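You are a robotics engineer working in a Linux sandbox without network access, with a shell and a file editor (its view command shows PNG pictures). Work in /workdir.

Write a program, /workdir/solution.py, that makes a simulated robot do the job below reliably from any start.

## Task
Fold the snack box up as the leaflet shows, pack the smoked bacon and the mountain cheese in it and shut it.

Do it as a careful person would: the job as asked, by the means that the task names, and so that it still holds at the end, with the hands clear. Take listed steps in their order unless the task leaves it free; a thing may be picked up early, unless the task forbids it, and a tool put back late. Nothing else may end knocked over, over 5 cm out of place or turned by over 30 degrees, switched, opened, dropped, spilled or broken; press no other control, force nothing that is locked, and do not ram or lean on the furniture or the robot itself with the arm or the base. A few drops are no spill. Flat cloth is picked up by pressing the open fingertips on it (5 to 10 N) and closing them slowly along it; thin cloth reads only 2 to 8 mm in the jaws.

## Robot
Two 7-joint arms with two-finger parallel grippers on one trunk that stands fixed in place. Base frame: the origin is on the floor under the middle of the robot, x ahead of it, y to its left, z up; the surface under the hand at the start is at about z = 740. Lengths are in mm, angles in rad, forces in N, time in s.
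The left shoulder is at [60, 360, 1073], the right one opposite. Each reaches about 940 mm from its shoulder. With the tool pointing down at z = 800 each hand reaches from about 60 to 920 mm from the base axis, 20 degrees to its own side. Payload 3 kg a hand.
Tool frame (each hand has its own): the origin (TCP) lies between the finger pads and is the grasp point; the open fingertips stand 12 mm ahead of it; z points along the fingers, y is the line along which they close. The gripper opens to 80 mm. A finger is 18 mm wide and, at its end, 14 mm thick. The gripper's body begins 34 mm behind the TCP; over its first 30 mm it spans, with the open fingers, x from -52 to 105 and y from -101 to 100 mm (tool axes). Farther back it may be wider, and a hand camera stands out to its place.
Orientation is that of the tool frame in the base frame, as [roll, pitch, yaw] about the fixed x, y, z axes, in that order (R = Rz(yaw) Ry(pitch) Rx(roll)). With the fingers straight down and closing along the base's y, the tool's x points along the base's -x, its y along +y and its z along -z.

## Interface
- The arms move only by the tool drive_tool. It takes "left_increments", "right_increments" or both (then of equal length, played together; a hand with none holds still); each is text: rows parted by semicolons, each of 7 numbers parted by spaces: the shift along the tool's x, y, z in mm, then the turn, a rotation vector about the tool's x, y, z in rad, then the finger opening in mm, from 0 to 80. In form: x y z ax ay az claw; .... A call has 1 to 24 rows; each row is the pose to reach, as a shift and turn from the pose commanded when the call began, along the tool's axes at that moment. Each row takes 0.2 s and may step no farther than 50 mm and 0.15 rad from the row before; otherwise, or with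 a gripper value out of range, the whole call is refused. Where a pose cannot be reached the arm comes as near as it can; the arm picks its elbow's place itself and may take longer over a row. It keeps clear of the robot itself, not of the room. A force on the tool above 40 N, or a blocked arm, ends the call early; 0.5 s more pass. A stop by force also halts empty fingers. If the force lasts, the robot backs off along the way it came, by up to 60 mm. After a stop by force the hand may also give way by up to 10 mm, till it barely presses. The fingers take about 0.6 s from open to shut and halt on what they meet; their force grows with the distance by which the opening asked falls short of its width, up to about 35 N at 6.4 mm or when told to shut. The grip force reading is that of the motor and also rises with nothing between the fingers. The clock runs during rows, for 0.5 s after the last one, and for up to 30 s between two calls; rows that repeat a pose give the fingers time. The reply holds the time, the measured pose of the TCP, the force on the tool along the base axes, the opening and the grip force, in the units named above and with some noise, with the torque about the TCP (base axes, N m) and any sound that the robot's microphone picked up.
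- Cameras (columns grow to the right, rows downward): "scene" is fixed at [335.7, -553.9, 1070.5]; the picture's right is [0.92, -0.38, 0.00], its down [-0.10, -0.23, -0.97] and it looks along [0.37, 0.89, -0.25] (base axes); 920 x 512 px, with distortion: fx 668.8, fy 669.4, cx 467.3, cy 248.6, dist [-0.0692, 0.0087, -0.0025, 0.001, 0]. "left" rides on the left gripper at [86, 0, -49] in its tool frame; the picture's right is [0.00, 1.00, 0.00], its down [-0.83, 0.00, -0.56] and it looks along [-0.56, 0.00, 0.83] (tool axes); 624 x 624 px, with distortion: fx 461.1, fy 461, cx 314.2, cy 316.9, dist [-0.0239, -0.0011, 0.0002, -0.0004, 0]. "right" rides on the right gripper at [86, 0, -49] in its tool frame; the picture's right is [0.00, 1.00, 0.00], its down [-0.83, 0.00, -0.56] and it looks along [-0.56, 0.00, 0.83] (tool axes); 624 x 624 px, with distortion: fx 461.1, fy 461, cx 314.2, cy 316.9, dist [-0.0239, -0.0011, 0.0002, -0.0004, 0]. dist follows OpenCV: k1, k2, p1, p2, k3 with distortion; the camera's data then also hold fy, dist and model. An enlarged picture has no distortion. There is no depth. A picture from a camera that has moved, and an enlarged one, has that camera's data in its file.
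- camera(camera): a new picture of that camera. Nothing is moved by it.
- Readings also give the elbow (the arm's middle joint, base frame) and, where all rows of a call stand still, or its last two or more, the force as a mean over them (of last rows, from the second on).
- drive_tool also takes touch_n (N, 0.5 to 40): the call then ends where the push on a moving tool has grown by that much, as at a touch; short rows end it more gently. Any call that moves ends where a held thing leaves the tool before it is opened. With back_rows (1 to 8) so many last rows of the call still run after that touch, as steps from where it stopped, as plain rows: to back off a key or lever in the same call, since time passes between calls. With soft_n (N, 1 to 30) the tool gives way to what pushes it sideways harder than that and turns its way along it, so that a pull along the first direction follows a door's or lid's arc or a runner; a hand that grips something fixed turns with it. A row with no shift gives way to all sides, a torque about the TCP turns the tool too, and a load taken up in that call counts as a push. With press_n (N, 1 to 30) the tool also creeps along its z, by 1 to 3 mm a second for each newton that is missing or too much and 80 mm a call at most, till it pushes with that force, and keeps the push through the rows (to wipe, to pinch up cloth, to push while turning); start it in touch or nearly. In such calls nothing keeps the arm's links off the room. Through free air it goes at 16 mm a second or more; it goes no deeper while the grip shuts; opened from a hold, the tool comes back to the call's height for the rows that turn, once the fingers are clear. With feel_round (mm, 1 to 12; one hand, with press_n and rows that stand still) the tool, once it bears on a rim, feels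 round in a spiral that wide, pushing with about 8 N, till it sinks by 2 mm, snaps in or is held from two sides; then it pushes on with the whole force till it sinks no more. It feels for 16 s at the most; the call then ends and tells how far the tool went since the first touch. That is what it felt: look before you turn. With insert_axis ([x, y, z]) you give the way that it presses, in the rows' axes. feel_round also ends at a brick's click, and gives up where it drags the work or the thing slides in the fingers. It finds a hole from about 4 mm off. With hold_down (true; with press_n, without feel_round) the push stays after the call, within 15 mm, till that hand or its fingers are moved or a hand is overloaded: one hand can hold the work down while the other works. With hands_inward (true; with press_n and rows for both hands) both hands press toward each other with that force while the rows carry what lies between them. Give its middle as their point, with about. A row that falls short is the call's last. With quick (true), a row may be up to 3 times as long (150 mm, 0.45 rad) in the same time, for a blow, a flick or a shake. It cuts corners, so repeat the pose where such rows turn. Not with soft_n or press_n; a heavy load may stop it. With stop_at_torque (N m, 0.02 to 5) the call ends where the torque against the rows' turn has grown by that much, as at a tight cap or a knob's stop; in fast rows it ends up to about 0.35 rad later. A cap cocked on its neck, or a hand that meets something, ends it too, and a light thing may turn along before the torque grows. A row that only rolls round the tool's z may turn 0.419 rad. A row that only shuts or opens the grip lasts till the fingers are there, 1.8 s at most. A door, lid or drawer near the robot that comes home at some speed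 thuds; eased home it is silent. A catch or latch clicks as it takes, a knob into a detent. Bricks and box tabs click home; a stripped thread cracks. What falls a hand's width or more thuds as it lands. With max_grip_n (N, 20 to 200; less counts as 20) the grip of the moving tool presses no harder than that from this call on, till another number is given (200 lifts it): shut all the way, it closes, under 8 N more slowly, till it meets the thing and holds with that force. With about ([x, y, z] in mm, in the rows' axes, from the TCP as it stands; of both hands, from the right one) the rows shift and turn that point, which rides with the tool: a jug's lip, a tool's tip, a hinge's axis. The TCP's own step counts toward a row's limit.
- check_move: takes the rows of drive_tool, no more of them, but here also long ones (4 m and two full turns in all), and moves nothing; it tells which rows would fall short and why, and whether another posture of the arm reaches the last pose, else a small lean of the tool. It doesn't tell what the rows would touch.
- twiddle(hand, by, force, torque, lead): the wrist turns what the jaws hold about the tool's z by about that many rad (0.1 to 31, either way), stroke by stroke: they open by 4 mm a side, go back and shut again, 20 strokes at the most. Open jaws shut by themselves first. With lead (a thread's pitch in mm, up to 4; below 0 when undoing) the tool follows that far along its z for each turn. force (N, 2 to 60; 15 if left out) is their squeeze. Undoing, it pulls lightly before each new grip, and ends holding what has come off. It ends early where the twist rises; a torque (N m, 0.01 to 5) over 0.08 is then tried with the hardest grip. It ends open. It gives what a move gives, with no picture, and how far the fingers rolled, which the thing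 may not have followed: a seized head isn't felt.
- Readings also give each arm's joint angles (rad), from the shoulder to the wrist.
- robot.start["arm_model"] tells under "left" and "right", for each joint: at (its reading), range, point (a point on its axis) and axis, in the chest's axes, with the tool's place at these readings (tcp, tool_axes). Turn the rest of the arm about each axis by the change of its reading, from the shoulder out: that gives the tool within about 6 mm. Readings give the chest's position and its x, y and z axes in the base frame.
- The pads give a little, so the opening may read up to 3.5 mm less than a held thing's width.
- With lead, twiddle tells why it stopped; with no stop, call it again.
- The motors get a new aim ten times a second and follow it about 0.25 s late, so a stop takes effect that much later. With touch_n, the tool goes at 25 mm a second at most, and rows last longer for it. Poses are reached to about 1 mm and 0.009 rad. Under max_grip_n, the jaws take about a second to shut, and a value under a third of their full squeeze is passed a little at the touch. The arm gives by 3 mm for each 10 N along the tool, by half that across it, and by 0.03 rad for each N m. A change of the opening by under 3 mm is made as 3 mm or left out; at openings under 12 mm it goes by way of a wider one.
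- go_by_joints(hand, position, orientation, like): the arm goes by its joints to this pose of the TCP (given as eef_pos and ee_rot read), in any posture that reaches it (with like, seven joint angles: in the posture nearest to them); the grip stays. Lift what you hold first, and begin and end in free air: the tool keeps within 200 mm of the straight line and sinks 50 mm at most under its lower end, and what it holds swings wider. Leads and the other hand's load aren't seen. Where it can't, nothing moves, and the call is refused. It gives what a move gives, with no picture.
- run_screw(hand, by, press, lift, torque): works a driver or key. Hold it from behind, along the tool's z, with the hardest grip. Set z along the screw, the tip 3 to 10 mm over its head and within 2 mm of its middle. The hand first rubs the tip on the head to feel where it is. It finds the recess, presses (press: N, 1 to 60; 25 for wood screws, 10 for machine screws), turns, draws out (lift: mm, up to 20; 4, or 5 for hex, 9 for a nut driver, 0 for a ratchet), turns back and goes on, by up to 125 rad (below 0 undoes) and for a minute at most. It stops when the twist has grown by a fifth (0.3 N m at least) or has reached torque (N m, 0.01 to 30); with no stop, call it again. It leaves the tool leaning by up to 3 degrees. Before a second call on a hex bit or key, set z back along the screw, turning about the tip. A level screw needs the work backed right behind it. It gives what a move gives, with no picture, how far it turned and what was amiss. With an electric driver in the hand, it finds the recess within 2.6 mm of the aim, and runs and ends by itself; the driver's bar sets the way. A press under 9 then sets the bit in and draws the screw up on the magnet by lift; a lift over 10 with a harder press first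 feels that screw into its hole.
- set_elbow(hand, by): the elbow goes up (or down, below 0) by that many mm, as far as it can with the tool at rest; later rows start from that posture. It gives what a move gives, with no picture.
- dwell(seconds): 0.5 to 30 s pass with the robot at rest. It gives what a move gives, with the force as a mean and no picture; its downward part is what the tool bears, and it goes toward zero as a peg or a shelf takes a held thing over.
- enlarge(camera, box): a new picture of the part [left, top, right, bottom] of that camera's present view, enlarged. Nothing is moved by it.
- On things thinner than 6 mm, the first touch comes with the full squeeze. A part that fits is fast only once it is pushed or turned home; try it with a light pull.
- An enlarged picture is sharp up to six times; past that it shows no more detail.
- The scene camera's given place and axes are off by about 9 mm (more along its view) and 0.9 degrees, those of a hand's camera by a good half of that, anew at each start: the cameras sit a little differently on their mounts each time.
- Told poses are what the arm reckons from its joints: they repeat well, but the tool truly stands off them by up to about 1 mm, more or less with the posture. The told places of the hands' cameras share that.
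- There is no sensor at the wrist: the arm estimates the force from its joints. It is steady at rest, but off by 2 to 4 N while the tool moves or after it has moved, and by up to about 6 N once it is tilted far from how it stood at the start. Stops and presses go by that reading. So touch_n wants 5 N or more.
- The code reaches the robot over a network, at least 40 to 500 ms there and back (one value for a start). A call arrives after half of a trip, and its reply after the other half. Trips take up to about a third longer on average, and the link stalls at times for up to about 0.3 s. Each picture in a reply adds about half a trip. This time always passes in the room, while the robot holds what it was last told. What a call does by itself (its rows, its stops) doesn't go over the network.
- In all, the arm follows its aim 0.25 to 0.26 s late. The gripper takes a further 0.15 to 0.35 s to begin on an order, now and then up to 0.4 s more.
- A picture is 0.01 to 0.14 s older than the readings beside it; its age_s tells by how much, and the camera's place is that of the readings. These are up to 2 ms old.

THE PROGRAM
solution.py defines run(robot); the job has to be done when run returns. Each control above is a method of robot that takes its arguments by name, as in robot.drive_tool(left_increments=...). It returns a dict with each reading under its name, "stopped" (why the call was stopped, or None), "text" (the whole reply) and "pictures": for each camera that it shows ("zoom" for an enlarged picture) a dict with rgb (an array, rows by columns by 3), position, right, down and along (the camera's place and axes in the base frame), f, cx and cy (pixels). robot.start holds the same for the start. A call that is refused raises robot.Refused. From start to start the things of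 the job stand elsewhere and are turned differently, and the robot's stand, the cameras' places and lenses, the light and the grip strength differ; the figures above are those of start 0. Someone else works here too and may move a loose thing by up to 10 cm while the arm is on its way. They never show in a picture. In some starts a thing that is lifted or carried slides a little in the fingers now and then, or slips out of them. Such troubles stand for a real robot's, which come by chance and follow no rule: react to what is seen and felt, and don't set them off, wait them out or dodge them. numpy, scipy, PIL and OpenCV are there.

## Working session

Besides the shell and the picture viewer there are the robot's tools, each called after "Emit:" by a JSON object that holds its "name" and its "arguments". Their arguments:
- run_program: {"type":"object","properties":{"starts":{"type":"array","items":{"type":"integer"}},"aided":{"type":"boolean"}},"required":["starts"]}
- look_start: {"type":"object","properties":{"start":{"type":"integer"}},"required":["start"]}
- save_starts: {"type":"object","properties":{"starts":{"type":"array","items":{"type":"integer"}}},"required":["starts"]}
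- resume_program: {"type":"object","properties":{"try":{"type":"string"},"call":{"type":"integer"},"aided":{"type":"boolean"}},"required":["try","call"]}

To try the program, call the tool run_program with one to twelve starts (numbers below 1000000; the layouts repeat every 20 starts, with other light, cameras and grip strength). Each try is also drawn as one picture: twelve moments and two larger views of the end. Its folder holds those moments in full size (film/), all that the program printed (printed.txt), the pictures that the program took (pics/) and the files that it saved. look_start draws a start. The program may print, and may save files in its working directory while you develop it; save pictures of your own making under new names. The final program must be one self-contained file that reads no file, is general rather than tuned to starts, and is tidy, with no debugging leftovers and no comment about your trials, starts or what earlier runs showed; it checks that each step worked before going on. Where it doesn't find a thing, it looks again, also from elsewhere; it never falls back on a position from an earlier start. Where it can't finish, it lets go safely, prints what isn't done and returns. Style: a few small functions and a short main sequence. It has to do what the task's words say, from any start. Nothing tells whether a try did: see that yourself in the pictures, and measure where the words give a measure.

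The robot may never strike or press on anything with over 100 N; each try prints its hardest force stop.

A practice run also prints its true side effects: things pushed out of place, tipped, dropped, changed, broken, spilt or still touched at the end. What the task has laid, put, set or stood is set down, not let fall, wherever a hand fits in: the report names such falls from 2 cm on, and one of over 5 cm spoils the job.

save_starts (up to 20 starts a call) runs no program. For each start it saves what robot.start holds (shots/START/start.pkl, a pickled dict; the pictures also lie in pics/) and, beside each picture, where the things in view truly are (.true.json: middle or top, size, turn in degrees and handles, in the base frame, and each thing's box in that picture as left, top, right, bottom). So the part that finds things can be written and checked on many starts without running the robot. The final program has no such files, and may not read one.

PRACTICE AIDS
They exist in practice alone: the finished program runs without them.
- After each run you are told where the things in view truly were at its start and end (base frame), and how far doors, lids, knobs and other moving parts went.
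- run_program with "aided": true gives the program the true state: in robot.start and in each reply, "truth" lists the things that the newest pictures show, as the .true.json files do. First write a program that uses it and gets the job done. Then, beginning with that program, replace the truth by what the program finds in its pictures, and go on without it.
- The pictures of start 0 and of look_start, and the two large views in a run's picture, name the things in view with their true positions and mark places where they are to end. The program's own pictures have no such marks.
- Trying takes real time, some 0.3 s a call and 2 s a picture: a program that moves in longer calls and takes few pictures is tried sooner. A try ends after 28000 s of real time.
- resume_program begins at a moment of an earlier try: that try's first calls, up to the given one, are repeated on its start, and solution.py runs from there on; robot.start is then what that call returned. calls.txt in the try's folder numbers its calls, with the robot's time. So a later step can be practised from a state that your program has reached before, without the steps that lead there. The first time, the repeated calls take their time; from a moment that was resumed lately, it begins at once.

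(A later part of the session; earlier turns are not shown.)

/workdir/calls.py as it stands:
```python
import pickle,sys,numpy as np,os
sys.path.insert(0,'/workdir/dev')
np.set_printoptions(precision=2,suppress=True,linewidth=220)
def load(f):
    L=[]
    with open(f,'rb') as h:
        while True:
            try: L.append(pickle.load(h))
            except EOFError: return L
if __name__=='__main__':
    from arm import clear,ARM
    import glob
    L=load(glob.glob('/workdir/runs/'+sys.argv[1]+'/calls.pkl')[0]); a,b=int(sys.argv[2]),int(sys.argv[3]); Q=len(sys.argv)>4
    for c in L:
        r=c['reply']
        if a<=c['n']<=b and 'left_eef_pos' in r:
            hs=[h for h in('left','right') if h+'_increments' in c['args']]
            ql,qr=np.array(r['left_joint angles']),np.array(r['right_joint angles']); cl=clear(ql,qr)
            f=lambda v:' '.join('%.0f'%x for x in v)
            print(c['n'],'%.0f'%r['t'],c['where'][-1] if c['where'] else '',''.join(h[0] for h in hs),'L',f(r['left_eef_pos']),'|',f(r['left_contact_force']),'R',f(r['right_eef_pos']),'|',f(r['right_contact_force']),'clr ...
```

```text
truly, at the start (base frame, mm): snack box middle [618.0, 142.0, 741.0], turned -12.0 degrees; smoked bacon middle [556.0, -183.0, 757.0], turned 94.0 degrees; snack box inside top [618.0, 144.0, 743.0], turned -12.0 degrees; mountain cheese middle [648.0, -176.0, 757.0], turned 94.0 degrees; snack box back wall middle [642.0, 261.0, 741.0], turned to -0.0 degrees (shut 90.0, open 0.0); snack box left back ear middle [529.0, 284.0, 741.0], turned to 0.0 degrees (shut 90.0, open 0.0); snack box left side middle [504.0, 166.0, 741.0], turned to 0.0 degrees (shut 90.0, open 0.0); snack box lid middle [666.0, 374.0, 741.0], turned to 0.0 degrees (shut 90.0, open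 0.0); snack box left lid wing middle [563.0, 398.0, 741.0], turned to 0.0 degrees (shut 90.0, open 0.0); picnic board middle [602.0, -180.0, 744.0], turned 94.0 degrees; snack box right back ear middle [755.0, 236.0, 741.0], turned to 0.0 degrees (shut 90.0, open 0.0); snack box right side middle [731.0, 119.0, 741.0], turned to 0.0 degrees (shut 90.0, open 0.0); snack box front wall middle [593.0, 24.0, 741.0], turned to -0.0 degrees (shut 90.0, open 0.0); snack box right lid wing middle [770.0, 355.0, 741.0], turned to 0.0 degrees (shut 90.0, open 0.0); snack box left front ear middle [479.0, 46.0, 741.0], turned to -0.0 degrees (shut 90.0, open 0.0); snack box wall top middle [587.0, -3.0, 741.0], turned to -0.0 degrees (shut 90.0, open 0.0)
truly, at the end (base frame, mm): snack box middle [510.0, 10.0, 741.0], turned 0.0 degrees; snack box wall top middle [510.0, -83.0, 790.0], turned to 88.6 degrees (shut 90.0, open 0.0); snack box front wall middle [510.0, -86.0, 766.0], turned to 89.4 degrees (shut 90.0, open 0.0); snack box lid flap middle [510.0, -76.0, 769.0], turned to 89.1 degrees (shut 90.0, open 0.0); snack box inner wall middle [510.0, -79.0, 766.0], turned to 90.5 degrees (shut 90.0, open 0.0); picnic board middle [602.0, -180.0, 744.0], turned 95.0 degrees; snack box left front ear middle [448.0, -83.0, 766.0], turned to 89.6 degrees (shut 90.0, open 0.0); snack box lid middle [510.0, 16.0, 789.0], turned to 91.0 degrees (shut 90.0, open 0.0); snack box right lid wing middle [598.0, 13.0, 770.0], turned to 87.9 degrees (shut 90.0, open 0.0); snack box left lid wing middle [424.0, 12.0, 770.0], turned to 92.0 degrees (shut 90.0, open 0.0); snack box right side middle [602.0, 11.0, 766.0], turned to 89.2 degrees (shut 90.0, open 0.0); snack box left side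 middle [418.0, 10.0, 766.0], turned to 89.2 degrees (shut 90.0, open 0.0); snack box back wall middle [510.0, 107.0, 766.0], turned to 89.3 degrees (shut 90.0, open 0.0); snack box left back ear middle [445.0, 104.0, 766.0], turned to 89.5 degrees (shut 90.0, open 0.0)
truly, parts that move: snack box back wall turns from 90 (shut) to 0 (open) degrees: -0 at the start, -0 to 90.5 on the way, 89.3 at the end; snack box left back ear turns from 90 (shut) to 0 (open) degrees: 0 at the start, -26.9 to 144 on the way, 89.5 at the end; snack box left side turns from 90 (shut) to 0 (open) degrees: 0 at the start, 0 to 146.9 on the way, 89.2 at the end; snack box lid turns from 90 (shut) to 0 (open) degrees: 0 at the start, -1 to 91 on the way, 91 at the end; snack box left lid wing turns from 90 (shut) to 0 (open) degrees: 0 at the start, 0 to 156.7 on the way, 92 at the end; snack box right back ear turns from 90 (shut) to 0 (open) degrees: 0 at the start, -8.9 to 145 on the way, 89.5 at the end; snack box right side turns from 90 (shut) to 0 (open) degrees: 0 at the start, 0 to 138.8 on the way, 89.2 at the end; snack box front wall turns from 90 (shut) to 0 (open) degrees: -0 at the start, -0 to 93 on the way, 89.4 at the end
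 39 c27 edge 412 blank [618.4 143.1 -11.8] board [ 600. -180.   93.]
 69 c37 #12 find 0.89 moved [ 4.9  0.1 -2.5]
125 c57 #14 l 0.73 fs=81(81)
  c60 pin/straighten right hand: row 1
185 c82 #16 l 0.83 moved [ 5.7 -1.3 -0.8]
208 c89 #17 l 0.66 ns=87(86) nfe=0(-13) nbe=0(-12)
223 c96 #18 l 0.82 nbe=-11(-12)
241 c103 #19 l 0.69 nbe=84(84)
244 c105 #20 l 0.76 ERR [ 3.2  0.2 -0.2] fbe=0(-1)
261 c111 #21 l 0.82 fbe=83(84)
274 c118 #22 r 0.71 ffe=0(-1)
291 c124 #23 r 0.79 ffe=84(85)
294 c126 #24 r 0.59 ERR [-1.   2.4  1.7] nfe=-19(-13)
313 c133 #25 r 0.59 nfe=84(84)
  c151 <genexpr>/press_tabs stopped in row 2 (right hand): the force on the tool passed its limit at 61 N
  c163 <genexpr>/press_tabs stopped in row 3 (right hand): the force on the tool passed its limit at 41 N
  c164 <genexpr>/press_tabs stopped in row 6 (right hand): the force on the tool passed its limit at 47 N
  c172 <genexpr>/press_tabs heard: click, click
473 c212 #31 l 0.78 fwg=87(88)
524 c232 #33 l 0.64 nwg=91(92)
566 c252 #35 l 0.90 f=63(64)
621 c276 #39 find 0.76 bw=23 l=3(-1)
   #41 bacon ERR [-1.  4. -1.]
   #45 cheese ERR [ 3.7 -0.1  0. ]
736 c320 #46 find 0.70 ERR [1.2 5.3 0.2] bw=95(89) l=78(91)
747 c324 #48 r 0.84 moved [-1.4 -5.4 -0.1] l=89(91)
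The box is folded, packed and shut.
steps: fs c27, sub c27, ns c57, nbe c89, fbe c103, ffe c111, nfe c124, fw c133, fw c180, sb c180, nw c212, f c232, rl c252, pb c276, pc c289, sl c301

start 4: the program ran to its end; ended at 821 s after 335 calls; force stops 0; side effects: none; picture: runs/062_start4/film.png
truly, at the start (base frame, mm): snack box middle [559.0, 274.0, 741.0], turned 10.0 degrees; smoked bacon middle [622.0, -63.0, 757.0], turned -80.0 degrees; snack box inside top [559.0, 275.0, 743.0], turned 10.0 degrees; mountain cheese middle [532.0, -79.0, 757.0], turned -80.0 degrees; picnic board middle [577.0, -71.0, 744.0], turned -80.0 degrees; snack box left side middle [445.0, 254.0, 741.0], turned to 0.0 degrees (shut 90.0, open 0.0); snack box left back ear middle [425.0, 373.0, 741.0], turned to 0.0 degrees (shut 90.0, open 0.0); snack box back wall middle [539.0, 393.0, 741.0], turned to -0.0 degrees (shut 90.0, open 0.0); snack box left front ear middle [465.0, 134.0, 741.0], turned to -0.0 degrees (shut 90.0, open 0.0); snack box left lid wing middle [415.0, 492.0, 741.0], turned to 0.0 degrees (shut 90.0, open 0.0); snack box inner wall middle [588.0, 101.0, 741.0], turned to 0.0 degrees (shut 90.0, open 0.0); snack box front wall middle [579.0, 155.0, 741.0], turned to -0.0 degrees (shut 90.0, open 0.0); snack box lid middle [519.0, 507.0, 741.0], turned to 0.0 degrees (shut 90.0, open 0.0); snack box right side middle [673.0, 293.0, 741.0], turned to 0.0 degrees (shut 90.0, open 0.0); snack box right back ear middle [653.0, 411.0, 741.0], turned to 0.0 degrees (shut 90.0, open 0.0); snack box wall top middle [584.0, 128.0, 741.0], turned to -0.0 degrees (shut 90.0, open 0.0)
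truly, at the end (base frame, mm): snack box middle [530.0, 134.0, 741.0], turned -2.0 degrees; snack box inside top [530.0, 136.0, 743.0], turned -2.0 degrees; snack box wall top middle [526.0, 40.0, 790.0], turned to 88.4 degrees (shut 90.0, open 0.0); picnic board middle [577.0, -71.0, 744.0], turned -80.0 degrees; snack box front wall middle [526.0, 37.0, 766.0], turned to 89.4 degrees (shut 90.0, open 0.0); snack box inner wall middle [527.0, 44.0, 766.0], turned to 90.8 degrees (shut 90.0, open 0.0); snack box lid flap middle [527.0, 48.0, 767.0], turned to 89.1 degrees (shut 90.0, open 0.0); snack box left front ear middle [464.0, 43.0, 766.0], turned to 89.6 degrees (shut 90.0, open 0.0); snack box lid middle [530.0, 139.0, 788.0], turned to 91.1 degrees (shut 90.0, open 0.0); snack box right lid wing middle [617.0, 133.0, 769.0], turned to 89.2 degrees (shut 90.0, open 0.0); snack box left lid wing middle [442.0, 139.0, 769.0], turned to 87.7 degrees (shut 90.0, open 0.0); snack box right side middle [621.0, 131.0, 766.0], turned to 89.2 degrees (shut 90.0, open 0.0); snack box left side middle [438.0, 137.0, 766.0], turned to 89.2 degrees (shut 90.0, open 0.0); snack box back wall middle [533.0, 231.0, 766.0], turned to 89.9 degrees (shut 90.0, open 0.0); snack box left back ear middle [468.0, 229.0, 766.0], turned to 89.7 degrees (shut 90.0, open 0.0); red t-shirt middle [880.0, 714.0, 768.0], its own corners (two of the hem, then the upper outer ends) [[875.0, 654.0, 776.0], [855.0, 707.0, 741.0], [891.0, 767.0, 741.0], [917.0, 613.0, 755.0]], the middle of its top edge [940.0, 713.0, 743.0], 20% lying open
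truly, parts that move: snack box left side turns from 90 (shut) to 0 (open) degrees: 0 at the start, 0 to 146.6 on the way, 89.2 at the end; snack box left back ear turns from 90 (shut) to 0 (open) degrees: 0 at the start, -27.1 to 143.4 on the way, 89.7 at the end; snack box back wall turns from 90 (shut) to 0 (open) degrees: -0 at the start, -0 to 90.5 on the way, 89.9 at the end; snack box left front ear turns from 90 (shut) to 0 (open) degrees: -0 at the start, -27.9 to 147.8 on the way, 89.6 at the end; snack box left lid wing turns from 90 (shut) to 0 (open) degrees: 0 at the start, 0 to 148.8 on the way, 87.7 at the end; snack box inner wall turns from 90 (shut) to 0 (open) degrees: 0 at the start, -0.5 to 108.6 on the way, 90.8 at the end; snack box front wall turns from 90 (shut) to 0 (open) degrees: -0 at the start, -0 to 91.6 on the way, 89.4 at the end; snack box lid turns from 90 (shut) to 0 (open) degrees: 0 at the start, -0.9 to 91.1 on the way, 91.1 at the end
 44 c27 edge 361 blank [557.9 273.8   9.7] board [576. -72. -78.]
 74 c37 #12 find 0.88 moved [2.1 3.2 2.4]
130 c57 #14 l 0.63 fs=85(84)
216 c91 #18 l 0.84 moved [ 6.3 -3.4 -1.3]
240 c98 #19 l 0.61 ns=85(86) nfe=0(-13) nbe=0(-12)
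257 c105 #20 l 0.79 nbe=-10(-12)
276 c112 #21 l 0.63 nbe=84(84)
279 c114 #22 l 0.86 fbe=-8(-8)
298 c121 #23 l 0.79 fbe=83(84)
312 c128 #24 r 0.78 ffe=-7(-8)
331 c135 #25 r 0.80 ffe=83(84)
334 c137 #26 r 0.75 nfe=-11(-13)
353 c144 #27 r 0.63 nfe=85(86)
  c170 <genexpr>/press_tabs heard: click, click
  c174 fold_front/let_go_front right hand: row 6 (row 6: the arm would meet the other arm; short by 9.0 mm and 0.0 rad)
503 c210 #33 l 0.78 moved [-5.8  0.3  0.9] fwg=88(89)
585 c243 #37 l 0.81 moved [ 8.9 -3.7 -2. ] nwg=88(87)
630 c263 #39 l 0.89 f=63(64)
689 c287 #43 find 0.80 bw=22 l=4(-1)
   #44 bacon ERR [0.5 0.  4. ]
809 c331 #50 find 0.82 bw=90(90) l=91(91)
821 c335 #52 r 0.75 l=91(91)
The box is folded, packed and shut.
steps: fs c27, sub c27, ns c57, sub c57, nbe c98, fbe c112, ffe c121, nfe c135, fw c144, fw c178, sb c178, nw c210, sb c210, f c243, rl c263, pb c287, pc c300, sl c312

start 7: the program ran to its end; ended at 764 s after 311 calls; force stops 0; side effects: none; picture: runs/062_start7/film.png
truly, at the start (base frame, mm): snack box middle [584.0, 38.0, 741.0], turned -19.0 degrees; smoked bacon middle [741.0, -258.0, 757.0], turned -84.0 degrees; snack box inside top [585.0, 39.0, 743.0], turned -19.0 degrees; mountain cheese middle [650.0, -268.0, 757.0], turned -84.0 degrees; snack box left back ear middle [515.0, 189.0, 741.0], turned to 0.0 degrees (shut 90.0, open 0.0); snack box back wall middle [624.0, 152.0, 741.0], turned to -0.0 degrees (shut 90.0, open 0.0); snack box left lid wing middle [564.0, 299.0, 741.0], turned to 0.0 degrees (shut 90.0, open 0.0); snack box lid middle [663.0, 261.0, 741.0], turned to 0.0 degrees (shut 90.0, open 0.0); snack box left side middle [475.0, 76.0, 741.0], turned to 0.0 degrees (shut 90.0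, open 0.0); snack box inner wall middle [526.0, -127.0, 741.0], turned to 0.0 degrees (shut 90.0, open 0.0); picnic board middle [695.0, -263.0, 744.0], turned -84.0 degrees; snack box wall top middle [535.0, -102.0, 741.0], turned to -0.0 degrees (shut 90.0, open 0.0); snack box right back ear middle [733.0, 113.0, 741.0], turned to 0.0 degrees (shut 90.0, open 0.0); snack box right lid wing middle [763.0, 229.0, 741.0], turned to 0.0 degrees (shut 90.0, open 0.0); snack box front wall middle [544.0, -76.0, 741.0], turned to -0.0 degrees (shut 90.0, open 0.0); snack box right front ear middle [653.0, -116.0, 741.0], turned to -0.0 degrees (shut 90.0, open 0.0)
truly, at the end (base frame, mm): snack box middle [513.0, -66.0, 741.0], turned 1.0 degrees; snack box inside top [513.0, -64.0, 743.0], turned 1.0 degrees; snack box wall top middle [515.0, -159.0, 790.0], turned to 88.8 degrees (shut 90.0, open 0.0); snack box front wall middle [515.0, -162.0, 766.0], turned to 89.4 degrees (shut 90.0, open 0.0); snack box inner wall middle [515.0, -155.0, 766.0], turned to 90.3 degrees (shut 90.0, open 0.0); snack box lid flap middle [515.0, -152.0, 767.0], turned to 89.1 degrees (shut 90.0, open 0.0); snack box left front ear middle [452.0, -160.0, 766.0], turned to 89.6 degrees (shut 90.0, open 0.0); picnic board middle [695.0, -263.0, 744.0], turned -84.0 degrees; snack box lid middle [513.0, -60.0, 788.0], turned to 91.1 degrees (shut 90.0, open 0.0); snack box left lid wing middle [427.0, -65.0, 769.0], turned to 91.2 degrees (shut 90.0, open 0.0); snack box right lid wing middle [601.0, -62.0, 769.0], turned to 87.7 degrees (shut 90.0, open 0.0); snack box left side middle [421.0, -67.0, 766.0], turned to 89.2 degrees (shut 90.0, open 0.0); snack box right side middle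 [605.0, -64.0, 766.0], turned to 89.2 degrees (shut 90.0, open 0.0); snack box back wall middle [512.0, 31.0, 766.0], turned to 89.8 degrees (shut 90.0, open 0.0); snack box left back ear middle [447.0, 27.0, 766.0], turned to 89.7 degrees (shut 90.0, open 0.0)
truly, parts that move: snack box left back ear turns from 90 (shut) to 0 (open) degrees: 0 at the start, -27.3 to 146.2 on the way, 89.7 at the end; snack box back wall turns from 90 (shut) to 0 (open) degrees: -0 at the start, -0.2 to 90.5 on the way, 89.8 at the end; snack box left lid wing turns from 90 (shut) to 0 (open) degrees: 0 at the start, -0.1 to 155.4 on the way, 91.2 at the end; snack box lid turns from 90 (shut) to 0 (open) degrees: 0 at the start, 0 to 91.1 on the way, 91.1 at the end; snack box left side turns from 90 (shut) to 0 (open) degrees: 0 at the start, 0 to 147.1 on the way, 89.2 at the end; snack box inner wall turns from 90 (shut) to 0 (open) degrees: 0 at the start, -0.4 to 107.8 on the way, 90.3 at the end; snack box wall top turns from 90 (shut) to 0 (open) degrees: -0 at the start, -0 to 89.1 on the way, 88.8 at the end; snack box right back ear turns from 90 (shut) to 0 (open) degrees: 0 at the start, -17 to 143.5 on the way, 89.7 at the end
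 43 c27 edge 413 blank [584.8  38.1 -19.2] board [ 696. -262.   96.]
 77 c38 #12 find 0.76 moved [ 5.   0.8 -2.4]
133 c58 #14 l 0.64 fs=83(84)
218 c89 #17 l 0.66 ns=85(86) nfe=0(-14) nbe=0(-13)
234 c96 #18 l 0.76 nbe=-11(-13)
253 c103 #19 l 0.60 nbe=85(85)
256 c105 #20 l 0.77 fbe=-4(-5)
274 c111 #21 l 0.74 fbe=81(83)
288 c118 #22 r 0.70 ffe=-4(-5)
306 c124 #23 r 0.76 ffe=84(84)
309 c126 #24 r 0.73 nfe=-12(-14)
328 c133 #25 r 0.66 nfe=86(87)
  c158 <genexpr>/press_tabs heard: click, click
473 c198 #31 l 0.78 fwg=89(88)
527 c218 #33 l 0.61 nwg=92(91)
572 c238 #35 l 0.84 f=64(66)
630 c262 #39 find 0.67 bw=24 l=4(3)
   #40 bacon ERR [ 4.5 -1.   2. ]
752 c307 #46 find 0.74 bw=90(90) l=91(91)
764 c311 #48 r 0.73 l=91(91)
The box is folded, packed and shut.
steps: fs c27, sub c27, ns c58, nbe c89, fbe c103, ffe c111, nfe c124, fw c133, fw c166, sb c166, nw c198, f c218, rl c238, pb c262, pc c276, sl c288

start 10: the program ran to its end; ended at 829 s after 343 calls; force stops 0; side effects: none; picture: runs/062_start10/film.png
truly, at the start (base frame, mm): snack box middle [586.0, 232.0, 741.0], turned -6.0 degrees; smoked bacon middle [675.0, -107.0, 757.0], turned -87.0 degrees; snack box inside top [586.0, 234.0, 743.0], turned -6.0 degrees; mountain cheese middle [583.0, -112.0, 757.0], turned -87.0 degrees; picnic board middle [629.0, -110.0, 744.0], turned -87.0 degrees; snack box left side middle [471.0, 244.0, 741.0], turned to 0.0 degrees (shut 90.0, open 0.0); snack box left back ear middle [483.0, 363.0, 741.0], turned to 0.0 degrees (shut 90.0, open 0.0); snack box left front ear middle [458.0, 122.0, 741.0], turned to -0.0 degrees (shut 90.0, open 0.0); snack box back wall middle [598.0, 352.0, 741.0], turned to -0.0 degrees (shut 90.0, open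 0.0); snack box inner wall middle [567.0, 58.0, 741.0], turned to 0.0 degrees (shut 90.0, open 0.0); snack box front wall middle [573.0, 112.0, 741.0], turned to -0.0 degrees (shut 90.0, open 0.0); snack box wall top middle [570.0, 85.0, 741.0], turned to -0.0 degrees (shut 90.0, open 0.0); snack box right side middle [701.0, 220.0, 741.0], turned to 0.0 degrees (shut 90.0, open 0.0); snack box right front ear middle [688.0, 98.0, 741.0], turned to -0.0 degrees (shut 90.0, open 0.0); snack box left lid wing middle [505.0, 481.0, 741.0], turned to 0.0 degrees (shut 90.0, open 0.0); snack box right back ear middle [713.0, 339.0, 741.0], turned to 0.0 degrees (shut 90.0, open 0.0)
truly, at the end (base frame, mm): snack box middle [510.0, 83.0, 741.0], turned 0.0 degrees; snack box inside top [510.0, 85.0, 743.0], turned 0.0 degrees; snack box wall top middle [510.0, -10.0, 790.0], turned to 89.6 degrees (shut 90.0, open 0.0); snack box front wall middle [510.0, -14.0, 766.0], turned to 89.4 degrees (shut 90.0, open 0.0); snack box inner wall middle [510.0, -6.0, 766.0], turned to 89.5 degrees (shut 90.0, open 0.0); snack box lid flap middle [510.0, -3.0, 765.0], turned to 88.8 degrees (shut 90.0, open 0.0); snack box left front ear middle [447.0, -10.0, 766.0], turned to 89.6 degrees (shut 90.0, open 0.0); picnic board middle [629.0, -110.0, 744.0], turned -87.0 degrees; snack box lid middle [510.0, 88.0, 787.0], turned to 91.5 degrees (shut 90.0, open 0.0); snack box left lid wing middle [423.0, 85.0, 768.0], turned to 92.6 degrees (shut 90.0, open 0.0); snack box right lid wing middle [597.0, 86.0, 768.0], turned to 90.0 degrees (shut 90.0, open 0.0); snack box right side middle [601.0, 84.0, 766.0], turned to 89.3 degrees (shut 90.0, open 0.0); snack box left side middle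 [418.0, 83.0, 766.0], turned to 89.3 degrees (shut 90.0, open 0.0); snack box back wall middle [509.0, 180.0, 766.0], turned to 90.2 degrees (shut 90.0, open 0.0); snack box left back ear middle [444.0, 176.0, 766.0], turned to 89.7 degrees (shut 90.0, open 0.0)
truly, parts that move: snack box left side turns from 90 (shut) to 0 (open) degrees: 0 at the start, 0 to 146.7 on the way, 89.3 at the end; snack box left back ear turns from 90 (shut) to 0 (open) degrees: 0 at the start, -26.2 to 144.3 on the way, 89.7 at the end; snack box left front ear turns from 90 (shut) to 0 (open) degrees: -0 at the start, -27.9 to 146.3 on the way, 89.6 at the end; snack box back wall turns from 90 (shut) to 0 (open) degrees: -0 at the start, -0.6 to 90.5 on the way, 90.2 at the end; snack box inner wall turns from 90 (shut) to 0 (open) degrees: 0 at the start, -0.2 to 106.6 on the way, 89.5 at the end; snack box front wall turns from 90 (shut) to 0 (open) degrees: -0 at the start, -0 to 91.5 on the way, 89.4 at the end; snack box wall top turns from 90 (shut) to 0 (open) degrees: -0 at the start, -0.5 to 97.3 on the way, 89.6 at the end; snack box right side turns from 90 (shut) to 0 (open) degrees: 0 at the start, 0 to 143.1 on the way, 89.3 at the end
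 44 c27 edge 410 blank [585.3 232.4  -5.9] board [ 628. -109.   93.]
129 c57 #14 l 0.63 fs=83(84)
191 c81 #16 l 0.80 moved [ 7.5 -2.7 -1.1]
215 c88 #17 l 0.63 ns=85(86) nfe=0(-13)
230 c95 #18 l 0.82 nbe=-10(-12)
249 c102 #19 l 0.60 nbe=84(84)
252 c104 #20 l 0.87 fbe=-7(-7)
271 c111 #21 l 0.80 fbe=84(85)
285 c118 #22 r 0.78 ffe=-6(-7)
302 c124 #23 r 0.79 ffe=84(85)
305 c126 #24 r 0.64 ERR [-2.6  1.8  1.1] nfe=-14(-13)
324 c133 #25 r 0.70 nfe=84(85)
the front wall: the double wall is not between the fingers
  c158 fold_front/stand_back right hand: row 5 (row 5: the arm would meet the other arm; short by 10.0 mm and 0.0 rad)
  c159 fold_front/stand_back right hand: row 1 (row 1: the arm would meet the other arm; short by 24.0 mm and 0.0 rad)
393 c164 #27 find 0.55 fw=38(50) wt=30(54) iw=12(39)
  c191 <genexpr>/press_tabs heard: click, click
546 c231 #32 l 0.80 fwg=92(90)
598 c251 #34 l 0.76 nwg=94(93)
644 c271 #36 l 0.91 f=62(64)
701 c295 #40 find 0.76 bw=25 l=0(-1)
817 c339 #47 find 0.79 bw=91(90) l=91(92)
828 c343 #49 r 0.74 l=92(92)
The box is folded, packed and shut.
steps: fs c27, sub c27, ns c57, nbe c88, fbe c102, ffe c111, nfe c124, fw c133, fw c199, sb c199, nw c231, f c251, rl c271, pb c295, pc c308, sl c320

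start 13: the program ran to its end; ended at 757 s after 322 calls; force stops 0; side effects: none; picture: runs/062_start13/film.png
truly, at the start (base frame, mm): snack box middle [621.0, 120.0, 741.0], turned -22.0 degrees; smoked bacon middle [715.0, -209.0, 757.0], turned -85.0 degrees; snack box inside top [621.0, 121.0, 743.0], turned -22.0 degrees; mountain cheese middle [623.0, -217.0, 757.0], turned -85.0 degrees; snack box left side middle [513.0, 162.0, 741.0], turned to 0.0 degrees (shut 90.0, open 0.0); snack box left back ear middle [558.0, 274.0, 741.0], turned to 0.0 degrees (shut 90.0, open 0.0); snack box left front ear middle [468.0, 49.0, 741.0], turned to -0.0 degrees (shut 90.0, open 0.0); snack box back wall middle [665.0, 232.0, 741.0], turned to -0.0 degrees (shut 90.0, open 0.0); picnic board middle [669.0, -213.0, 744.0], turned -85.0 degrees; snack box front wall middle [576.0, 8.0, 741.0], turned to -0.0 degrees (shut 90.0, open 0.0); snack box left lid wing middle [611.0, 381.0, 741.0], turned to 0.0 degrees (shut 90.0, open 0.0); snack box wall top middle [566.0, -18.0, 741.0], turned to -0.0 degrees (shut 90.0, open 0.0); snack box inner wall middle [556.0, -43.0, 741.0], turned to 0.0 degrees (shut 90.0, open 0.0); snack box lid middle [708.0, 339.0, 741.0], turned to 0.0 degrees (shut 90.0, open 0.0); snack box right side middle [728.0, 77.0, 741.0], turned to 0.0 degrees (shut 90.0, open 0.0); snack box right back ear middle [772.0, 189.0, 741.0], turned to 0.0 degrees (shut 90.0, open 0.0)
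truly, at the end (base frame, mm): snack box middle [560.0, -16.0, 741.0], turned 0.0 degrees; snack box inside top [560.0, -14.0, 743.0], turned 0.0 degrees; snack box wall top middle [560.0, -110.0, 790.0], turned to 88.4 degrees (shut 90.0, open 0.0); snack box front wall middle [560.0, -113.0, 766.0], turned to 89.4 degrees (shut 90.0, open 0.0); snack box inner wall middle [560.0, -106.0, 766.0], turned to 90.7 degrees (shut 90.0, open 0.0); snack box lid flap middle [560.0, -102.0, 767.0], turned to 89.2 degrees (shut 90.0, open 0.0); snack box left front ear middle [497.0, -109.0, 766.0], turned to 89.6 degrees (shut 90.0, open 0.0); picnic board middle [669.0, -213.0, 744.0], turned -85.0 degrees; snack box lid middle [560.0, -11.0, 788.0], turned to 91.0 degrees (shut 90.0, open 0.0); snack box right lid wing middle [648.0, -15.0, 769.0], turned to 89.1 degrees (shut 90.0, open 0.0); snack box left lid wing middle [474.0, -13.0, 769.0], turned to 92.4 degrees (shut 90.0, open 0.0); snack box right side middle [652.0, -17.0, 766.0], turned to 89.2 degrees (shut 90.0, open 0.0); snack box left side middle [468.0, -15.0, 766.0], turned to 89.2 degrees (shut 90.0, open 0.0); snack box back wall middle [561.0, 81.0, 766.0], turned to 90.0 degrees (shut 90.0, open 0.0); snack box left back ear middle [496.0, 78.0, 766.0], turned to 89.6 degrees (shut 90.0, open 0.0)
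truly, parts that move: snack box left side turns from 90 (shut) to 0 (open) degrees: 0 at the start, 0 to 147 on the way, 89.2 at the end; snack box left back ear turns from 90 (shut) to 0 (open) degrees: 0 at the start, -27.2 to 142.3 on the way, 89.6 at the end; snack box left front ear turns from 90 (shut) to 0 (open) degrees: -0 at the start, -29 to 147.2 on the way, 89.6 at the end; snack box back wall turns from 90 (shut) to 0 (open) degrees: -0 at the start, -0.4 to 90.5 on the way, 90 at the end; snack box front wall turns from 90 (shut) to 0 (open) degrees: -0 at the start, -0 to 91.8 on the way, 89.4 at the end; snack box left lid wing turns from 90 (shut) to 0 (open) degrees: 0 at the start, -0.3 to 157.6 on the way, 92.4 at the end; snack box wall top turns from 90 (shut) to 0 (open) degrees: -0 at the start, -0 to 90.5 on the way, 88.4 at the end; snack box inner wall turns from 90 (shut) to 0 (open) degrees: 0 at the start, -0.2 to 107.8 on the way, 90.7 at the end
 41 c27 edge 461 blank [621.  119.5 -21.7] board [ 668. -213.   96.]
 73 c38 #12 find 0.79 moved [13.7 -2.3 -5.6]
147 c68 #16 l 0.63 fs=83(84)
230 c99 #19 l 0.65 ns=85(86) nfe=0(-13) nbe=0(-12)
246 c106 #20 l 0.83 nbe=-12(-12)
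264 c113 #21 l 0.64 nbe=83(82)
267 c115 #22 l 0.87 fbe=-7(-7)
285 c122 #23 l 0.79 fbe=85(86)
299 c129 #24 r 0.79 ffe=-7(-7)
316 c135 #25 r 0.81 ffe=84(84)
319 c137 #26 r 0.73 nfe=-12(-13)
337 c144 #27 r 0.66 nfe=85(86)
  c170 <genexpr>/press_tabs heard: click, click
479 c210 #33 l 0.77 fwg=88(89)
531 c230 #35 l 0.66 nwg=94(92)
574 c250 #37 l 0.88 f=65(66)
630 c274 #41 find 0.74 bw=24 l=3(7)
746 c318 #48 find 0.79 bw=91(90) l=91(91)
757 c322 #50 r 0.76 l=90(91)
The box is folded, packed and shut.
steps: fs c27, sub c27, ns c68, nbe c99, fbe c113, ffe c122, nfe c135, fw c144, fw c178, sb c178, nw c210, f c230, rl c250, pb c274, pc c287, sl c299

start 14: the program ran to its end; ended at 858 s after 360 calls; force stops 2, the hardest at 47 N; side effects: none; picture: runs/062_start14/film.png
truly, at the start (base frame, mm): snack box middle [550.0, 113.0, 741.0], turned 33.0 degrees; smoked bacon middle [617.0, -175.0, 757.0], turned -92.0 degrees; snack box inside top [549.0, 115.0, 743.0], turned 33.0 degrees; mountain cheese middle [525.0, -173.0, 757.0], turned -92.0 degrees; snack box right back ear middle [580.0, 277.0, 741.0], turned to 0.0 degrees (shut 90.0, open 0.0); snack box right lid wing middle [507.0, 372.0, 741.0], turned to 0.0 degrees (shut 90.0, open 0.0); snack box back wall middle [484.0, 214.0, 741.0], turned to -0.0 degrees (shut 90.0, open 0.0); snack box lid middle [420.0, 311.0, 741.0], turned to -0.0 degrees (shut 90.0, open 0.0); snack box right side middle [647.0, 177.0, 741.0], turned to 0.0 degrees (shut 90.0, open 0.0); snack box lid flap middle [359.0, 404.0, 741.0], turned to 0.0 degrees (shut 90.0, open 0.0); snack box left back ear middle [387.0, 151.0, 741.0], turned to 0.0 degrees (shut 90.0, open 0.0); snack box left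 lid wing middle [330.0, 256.0, 741.0], turned to 0.0 degrees (shut 90.0, open 0.0); snack box left side middle [453.0, 50.0, 741.0], turned to 0.0 degrees (shut 90.0, open 0.0); picnic board middle [571.0, -174.0, 744.0], turned -92.0 degrees; snack box right front ear middle [714.0, 74.0, 741.0], turned to -0.0 degrees (shut 90.0, open 0.0); leaflet middle [869.0, 158.0, 873.0], turned -102.0 degrees
truly, at the end (base frame, mm): snack box middle [531.0, 16.0, 741.0], turned -1.0 degrees; snack box inside top [531.0, 18.0, 743.0], turned -1.0 degrees; snack box wall top middle [530.0, -77.0, 790.0], turned to 88.0 degrees (shut 90.0, open 0.0); picnic board middle [570.0, -181.0, 744.0], turned -94.0 degrees; snack box front wall middle [530.0, -81.0, 766.0], turned to 89.4 degrees (shut 90.0, open 0.0); snack box inner wall middle [530.0, -74.0, 766.0], turned to 91.1 degrees (shut 90.0, open 0.0); snack box lid flap middle [530.0, -70.0, 765.0], turned to 88.6 degrees (shut 90.0, open 0.0); snack box left front ear middle [467.0, -77.0, 766.0], turned to 89.6 degrees (shut 90.0, open 0.0); snack box lid middle [531.0, 21.0, 787.0], turned to 91.6 degrees (shut 90.0, open 0.0); snack box left lid wing middle [444.0, 19.0, 768.0], turned to 90.8 degrees (shut 90.0, open 0.0); snack box right lid wing middle [617.0, 17.0, 768.0], turned to 92.0 degrees (shut 90.0, open 0.0); snack box left side middle [439.0, 17.0, 766.0], turned to 89.3 degrees (shut 90.0, open 0.0); snack box right side middle [623.0, 15.0, 766.0], turned to 89.3 degrees (shut 90.0, open 0.0); snack box back wall middle [532.0, 113.0, 766.0], turned to 90.0 degrees (shut 90.0, open 0.0); snack box left back ear middle [467.0, 110.0, 766.0], turned to 89.6 degrees (shut 90.0, open 0.0); red t-shirt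 middle [880.0, 614.0, 768.0], its own corners (two of the hem, then the upper outer ends) [[875.0, 554.0, 776.0], [855.0, 607.0, 741.0], [891.0, 667.0, 741.0], [917.0, 513.0, 755.0]], the middle of its top edge [941.0, 613.0, 743.0], 20% lying open
truly, parts that move: snack box right back ear turns from 90 (shut) to 0 (open) degrees: 0 at the start, -23.7 to 144.5 on the way, 89.6 at the end; snack box right lid wing turns from 90 (shut) to 0 (open) degrees: 0 at the start, 0 to 157 on the way, 92 at the end; snack box back wall turns from 90 (shut) to 0 (open) degrees: -0 at the start, -0.4 to 90.5 on the way, 90 at the end; snack box lid turns from 90 (shut) to 0 (open) degrees: -0 at the start, -0.9 to 91.6 on the way, 91.6 at the end; snack box right side turns from 90 (shut) to 0 (open) degrees: 0 at the start, 0 to 144.7 on the way, 89.3 at the end; snack box lid flap turns from 90 (shut) to 0 (open) degrees: 0 at the start, 0 to 119.9 on the way, 88.6 at the end; snack box left back ear turns from 90 (shut) to 0 (open) degrees: 0 at the start, -25.4 to 143.7 on the way, 89.6 at the end; snack box left lid wing turns from 90 (shut) to 0 (open) degrees: 0 at the start, 0 to 154.7 on the way, 90.8 at the end
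 43 c27 edge 361 blank [549.4 113.4  33.4] board [ 571. -175.  -93.]
 77 c38 #12 find 0.83 moved [2.8 3.3 4.8]
152 c68 #16 l 0.65 fs=85(85)
  c98 pin/straighten right hand: row 1
238 c103 #20 l 0.88 moved [ 5.2 -2.9 -1.5]
262 c110 #21 l 0.63 ns=85(86) nfe=0(-13)
278 c117 #22 l 0.86 nbe=-10(-11)
297 c124 #23 l 0.68 nbe=84(84)
300 c126 #24 l 0.87 fbe=-9(-9)
319 c133 #25 l 0.73 fbe=79(84)
333 c140 #26 r 0.74 ffe=-9(-9)
352 c147 #27 r 0.80 ffe=82(83)
355 c149 #28 r 0.81 nfe=-11(-13)
374 c156 #29 r 0.67 nfe=85(86)
  c186 <genexpr>/press_tabs stopped in row 3 (right hand): the force on the tool passed its limit at 44 N
  c187 <genexpr>/press_tabs stopped in row 6 (right hand): the force on the tool passed its limit at 47 N
  c195 <genexpr>/press_tabs heard: click, click
544 c235 #35 l 0.85 fwg=93(92)
625 c268 #39 l 0.78 nwg=92(91)
670 c288 #41 l 0.91 f=63(65)
727 c312 #45 find 0.82 bw=24 l=3(-1)
  c322 pack stopped in row 5 (right hand): the force on the tool changed by as much as was asked; the commanded pose now lies on the row's line, as far along as the tool got
845 c356 #52 find 0.84 bw=90(90) l=91(92)
857 c360 #54 r 0.76 l=92(92)
The box is folded, packed and shut.
steps: fs c27, sub c27, ns c68, sub c68, nbe c110, fbe c124, ffe c133, nfe c147, fw c156, fw c203, sb c203, nw c235, sb c235, f c268, rl c288, pb c312, pc c325, sl c337
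```

```bash
cd /workdir; python calls.py 062_start8 154 169 q; echo; python calls.py 062_start4 171 175 q; echo; python calls.py 062_start10 145 160 q
```

```text
155 368 raise_front r L 503 431 756 | -3 -1 23 R 490 81 872 | 0 -2 -0 clr 81(5,7) [ 0.29  0.48 -0.36  2.44  0.46  0.37 -0.5 ] [ 0.74  0.47  0.06  1.97 -0.04  0.7   0.86] sw -10 -2
157 372 catch_edge r L 503 431 756 | -2 -1 23 R 490 81 762 | 1 2 1 clr 120(5,7) [ 0.29  0.48 -0.36  2.44  0.46  0.37 -0.5 ] [ 0.75  0.7   0.04  1.93 -0.06  0.52  0.87] sw -10 -2
158 373 catch_edge r L 503 431 756 | -2 -1 23 R 491 81 756 | 2 -0 -0 clr 124(5,7) [ 0.29  0.48 -0.36  2.44  0.46  0.37 -0.5 ] [ 0.75  0.71  0.04  1.92 -0.07  0.51  0.87] sw -10 -2
159 376 catch_edge r L 503 431 756 | -2 -1 23 R 491 81 752 | -0 -2 4 clr 126(5,7) [ 0.29  0.48 -0.36  2.44  0.46  0.37 -0.5 ] [ 0.75  0.72  0.04  1.92 -0.07  0.5   0.87] sw -10 -2
160 379 catch_edge r L 503 432 756 | 0 3 22 R 492 90 753 | -1 -12 5 clr 118(5,7) [ 0.29  0.48 -0.36  2.44  0.46  0.37 -0.51] [ 0.76  0.74  0.04  1.88 -0.07  0.53  0.88] sw -10 -2
161 380 catch_edge r L 503 432 756 | 0 4 22 R 492 90 753 | -2 -12 6 clr 118(5,7) [ 0.29  0.48 -0.36  2.44  0.46  0.37 -0.51] [ 0.76  0.74  0.04  1.88 -0.07  0.53  0.88] sw -10 -2
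162 383 raise_front r L 503 432 756 | -0 3 22 R 492 111 810 | 0 -5 2 clr 69(5,7) [ 0.29  0.48 -0.36  2.44  0.46  0.37 -0.51] [ 0.77  0.64  0.06  1.87 -0.05  0.61  0.89] sw -10 -2
163 386 raise_front r L 503 432 756 | -0 3 23 R 491 81 756 | 2 -0 -0 clr 124(5,7) [ 0.29  0.48 -0.36  2.44  0.46  0.37 -0.5 ] [ 0.75  0.71  0.04  1.92 -0.06  0.51  0.87] sw -10 -2
164 391 raise_front r L 503 433 756 | -0 4 22 R 493 169 828 | -2 -3 3 clr 38(5,7) [ 0.29  0.48 -0.36  2.44  0.46  0.37 -0.5 ] [0.53 0.69 0.36 1.91 0.19 0.27 0.63] sw -10 -13
165 394 raise_front r L 503 433 756 | 0 4 22 R 494 209 822 | -1 -0 2 clr 5(5,7) [ 0.29  0.48 -0.36  2.44  0.46  0.37 -0.5 ] [0.59 0.78 0.35 1.78 0.18 0.29 0.66] sw -10 -14
166 394 raise_front r L 503 433 756 | 0 4 22 R 494 209 822 | -1 -0 2 clr 6(5,7) [ 0.29  0.48 -0.36  2.44  0.46  0.37 -0.5 ] [0.58 0.78 0.35 1.78 0.18 0.29 0.66] sw -10 -14
167 395 stand_back r L 503 433 756 | 0 4 22 R 494 209 822 | -2 -0 2 clr 5(5,7) [ 0.29  0.48 -0.36  2.44  0.46  0.37 -0.5 ] [0.58 0.78 0.35 1.78 0.18 0.29 0.66] sw -10 -14
168 396 stand_back r L 503 433 756 | 0 4 22 R 494 209 822 | -1 -0 2 clr 6(5,7) [ 0.29  0.48 -0.36  2.44  0.46  0.37 -0.5 ] [0.58 0.78 0.35 1.78 0.18 0.29 0.66] sw -10 -14
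169 399 stand_back l L 500 431 853 | 1 0 1 R 495 209 822 | -2 0 2 clr 50(7,7) [ 0.44  0.19 -0.57  2.51  0.15  0.58 -0.29] [0.58 0.78 0.35 1.78 0.18 0.29 0.66] sw -6 -14

171 415 let_go_front r L 543 409 756 | -1 0 14 R 535 183 758 | -0 -2 5 clr 20(7,7) [ 0.22  0.52 -0.27  2.33  0.32  0.42 -0.36] [ 0.8   0.97  0.07  1.4  -0.08  0.77  0.92] sw -8 -3
172 416 let_go_front r L 543 409 756 | -1 -0 13 R 535 184 758 | -2 -3 13 clr 20(7,7) [ 0.22  0.52 -0.27  2.33  0.32  0.42 -0.36] [ 0.8   0.97  0.07  1.41 -0.08  0.75  0.92] sw -8 -3
173 418 let_go_front r L 543 409 756 | -0 0 12 R 535 184 757 | -6 -8 24 clr 21(7,7) [ 0.22  0.52 -0.27  2.33  0.32  0.42 -0.36] [ 0.8   0.97  0.07  1.41 -0.08  0.74  0.92] sw -8 -3
174 419 let_go_front r L 543 409 756 | -1 0 13 R 535 184 801 | -0 -0 0 clr 16(5,7) [ 0.22  0.52 -0.27  2.33  0.32  0.42 -0.35] [ 0.8   0.89  0.07  1.44 -0.08  0.82  0.92] sw -8 -3
175 422 release lr L 541 409 853 | -0 1 -1 R 535 184 852 | -1 -0 1 clr 19(7,7) [ 0.31  0.26 -0.39  2.38  0.14  0.63 -0.23] [ 0.79  0.8   0.08  1.45 -0.07  0.89  0.92] sw -6 -3

145 356 raise_front r L 534 359 756 | -2 4 14 R 517 39 813 | 1 -2 -0 clr 93(5,7) [ 0.26  0.49 -0.21  2.37  0.27  0.4  -0.23] [ 0.49  0.56  0.21  2.06 -0.05  0.44  0.76] sw -6 -6
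146 358 roll_front r L 534 359 756 | -2 3 15 R 516 16 805 | -1 -1 3 clr 116(5,7) [ 0.26  0.49 -0.21  2.37  0.27  0.4  -0.23] [ 0.46  0.55  0.21  2.12 -0.04  0.4   0.73] sw -6 -6
147 364 roll_front r L 534 359 756 | -1 2 15 R 521 124 804 | 3 -4 3 clr 42(5,7) [ 0.26  0.49 -0.21  2.37  0.27  0.4  -0.23] [0.35 0.74 0.46 1.96 0.1  0.2  0.6 ] sw -6 -18
148 365 roll_front r L 534 359 756 | -1 3 14 R 524 135 803 | 0 -6 7 clr 35(5,7) [ 0.26  0.49 -0.21  2.37  0.27  0.4  -0.23] [0.37 0.77 0.45 1.92 0.1  0.21 0.61] sw -6 -18
149 366 roll_front r L 534 359 756 | -1 3 14 R 523 138 795 | 4 -3 7 clr 38(5,7) [ 0.26  0.49 -0.21  2.37  0.27  0.4  -0.23] [0.37 0.79 0.45 1.9  0.1  0.2  0.61] sw -6 -18
150 368 roll_front r L 534 359 756 | -1 3 14 R 523 139 787 | 1 -3 9 clr 43(5,7) [ 0.26  0.49 -0.21  2.37  0.27  0.4  -0.23] [0.38 0.81 0.44 1.89 0.1  0.19 0.61] sw -6 -19
151 369 press_tabs r L 534 359 756 | -1 3 14 R 522 140 780 | 1 2 5 clr 41(5,7) [ 0.26  0.49 -0.21  2.37  0.27  0.4  -0.23] [0.5  0.79 0.32 1.85 0.07 0.28 0.69] sw -6 -13
152 371 press_tabs r L 534 359 756 | -1 2 14 R 522 140 779 | 2 0 5 clr 29(7,7) [ 0.26  0.49 -0.21  2.37  0.27  0.4  -0.23] [0.63 0.78 0.19 1.78 0.   0.44 0.81] sw -6 -8
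153 372 press_tabs r L 534 358 756 | -1 2 14 R 522 140 768 | 2 1 3 clr 17(7,7) [ 0.26  0.49 -0.21  2.37  0.27  0.4  -0.23] [ 0.74  0.82  0.09  1.68 -0.07  0.6   0.91] sw -6 -4
154 373 press_tabs r L 534 358 756 | -1 0 13 R 522 139 767 | 1 4 5 clr 15(7,7) [ 0.26  0.49 -0.21  2.37  0.26  0.4  -0.23] [ 0.76  0.83  0.07  1.65 -0.09  0.65  0.93] sw -6 -3
155 375 press_tabs r L 534 356 756 | -2 -3 13 R 522 136 767 | 1 8 6 clr 16(7,7) [ 0.26  0.49 -0.21  2.37  0.26  0.4  -0.23] [ 0.75  0.82  0.07  1.67 -0.08  0.63  0.92] sw -6 -3
156 377 press_tabs r L 534 356 756 | -2 -4 13 R 522 135 768 | 1 7 7 clr 17(7,7) [ 0.26  0.49 -0.21  2.37  0.27  0.4  -0.23] [ 0.75  0.82  0.07  1.67 -0.09  0.63  0.93] sw -6 -3
157 379 stand_back r L 534 356 756 | -2 -4 13 R 522 135 769 | 4 -0 3 clr 18(7,7) [ 0.26  0.49 -0.21  2.37  0.26  0.4  -0.23] [ 0.75  0.82  0.07  1.68 -0.08  0.63  0.92] sw -6 -3
158 381 stand_back r L 534 356 756 | -2 -3 14 R 522 131 828 | 1 -1 1 clr 5(5,7) [ 0.26  0.49 -0.21  2.37  0.26  0.4  -0.23] [ 0.75  0.7   0.08  1.71 -0.08  0.73  0.92] sw -6 -3
159 382 stand_back r L 534 356 756 | -2 -3 13 R 522 131 828 | 1 -1 1 clr 6(5,7) [ 0.26  0.49 -0.21  2.37  0.26  0.4  -0.23] [ 0.75  0.7   0.08  1.71 -0.08  0.73  0.92] sw -6 -3
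160 384 stand_back l L 532 357 853 | 0 -1 0 R 522 132 827 | 1 0 1 clr 21(7,7) [ 0.33  0.23 -0.31  2.42  0.11  0.61 -0.12] [ 0.75  0.7   0.08  1.71 -0.08  0.73  0.92] sw -4 -3
```

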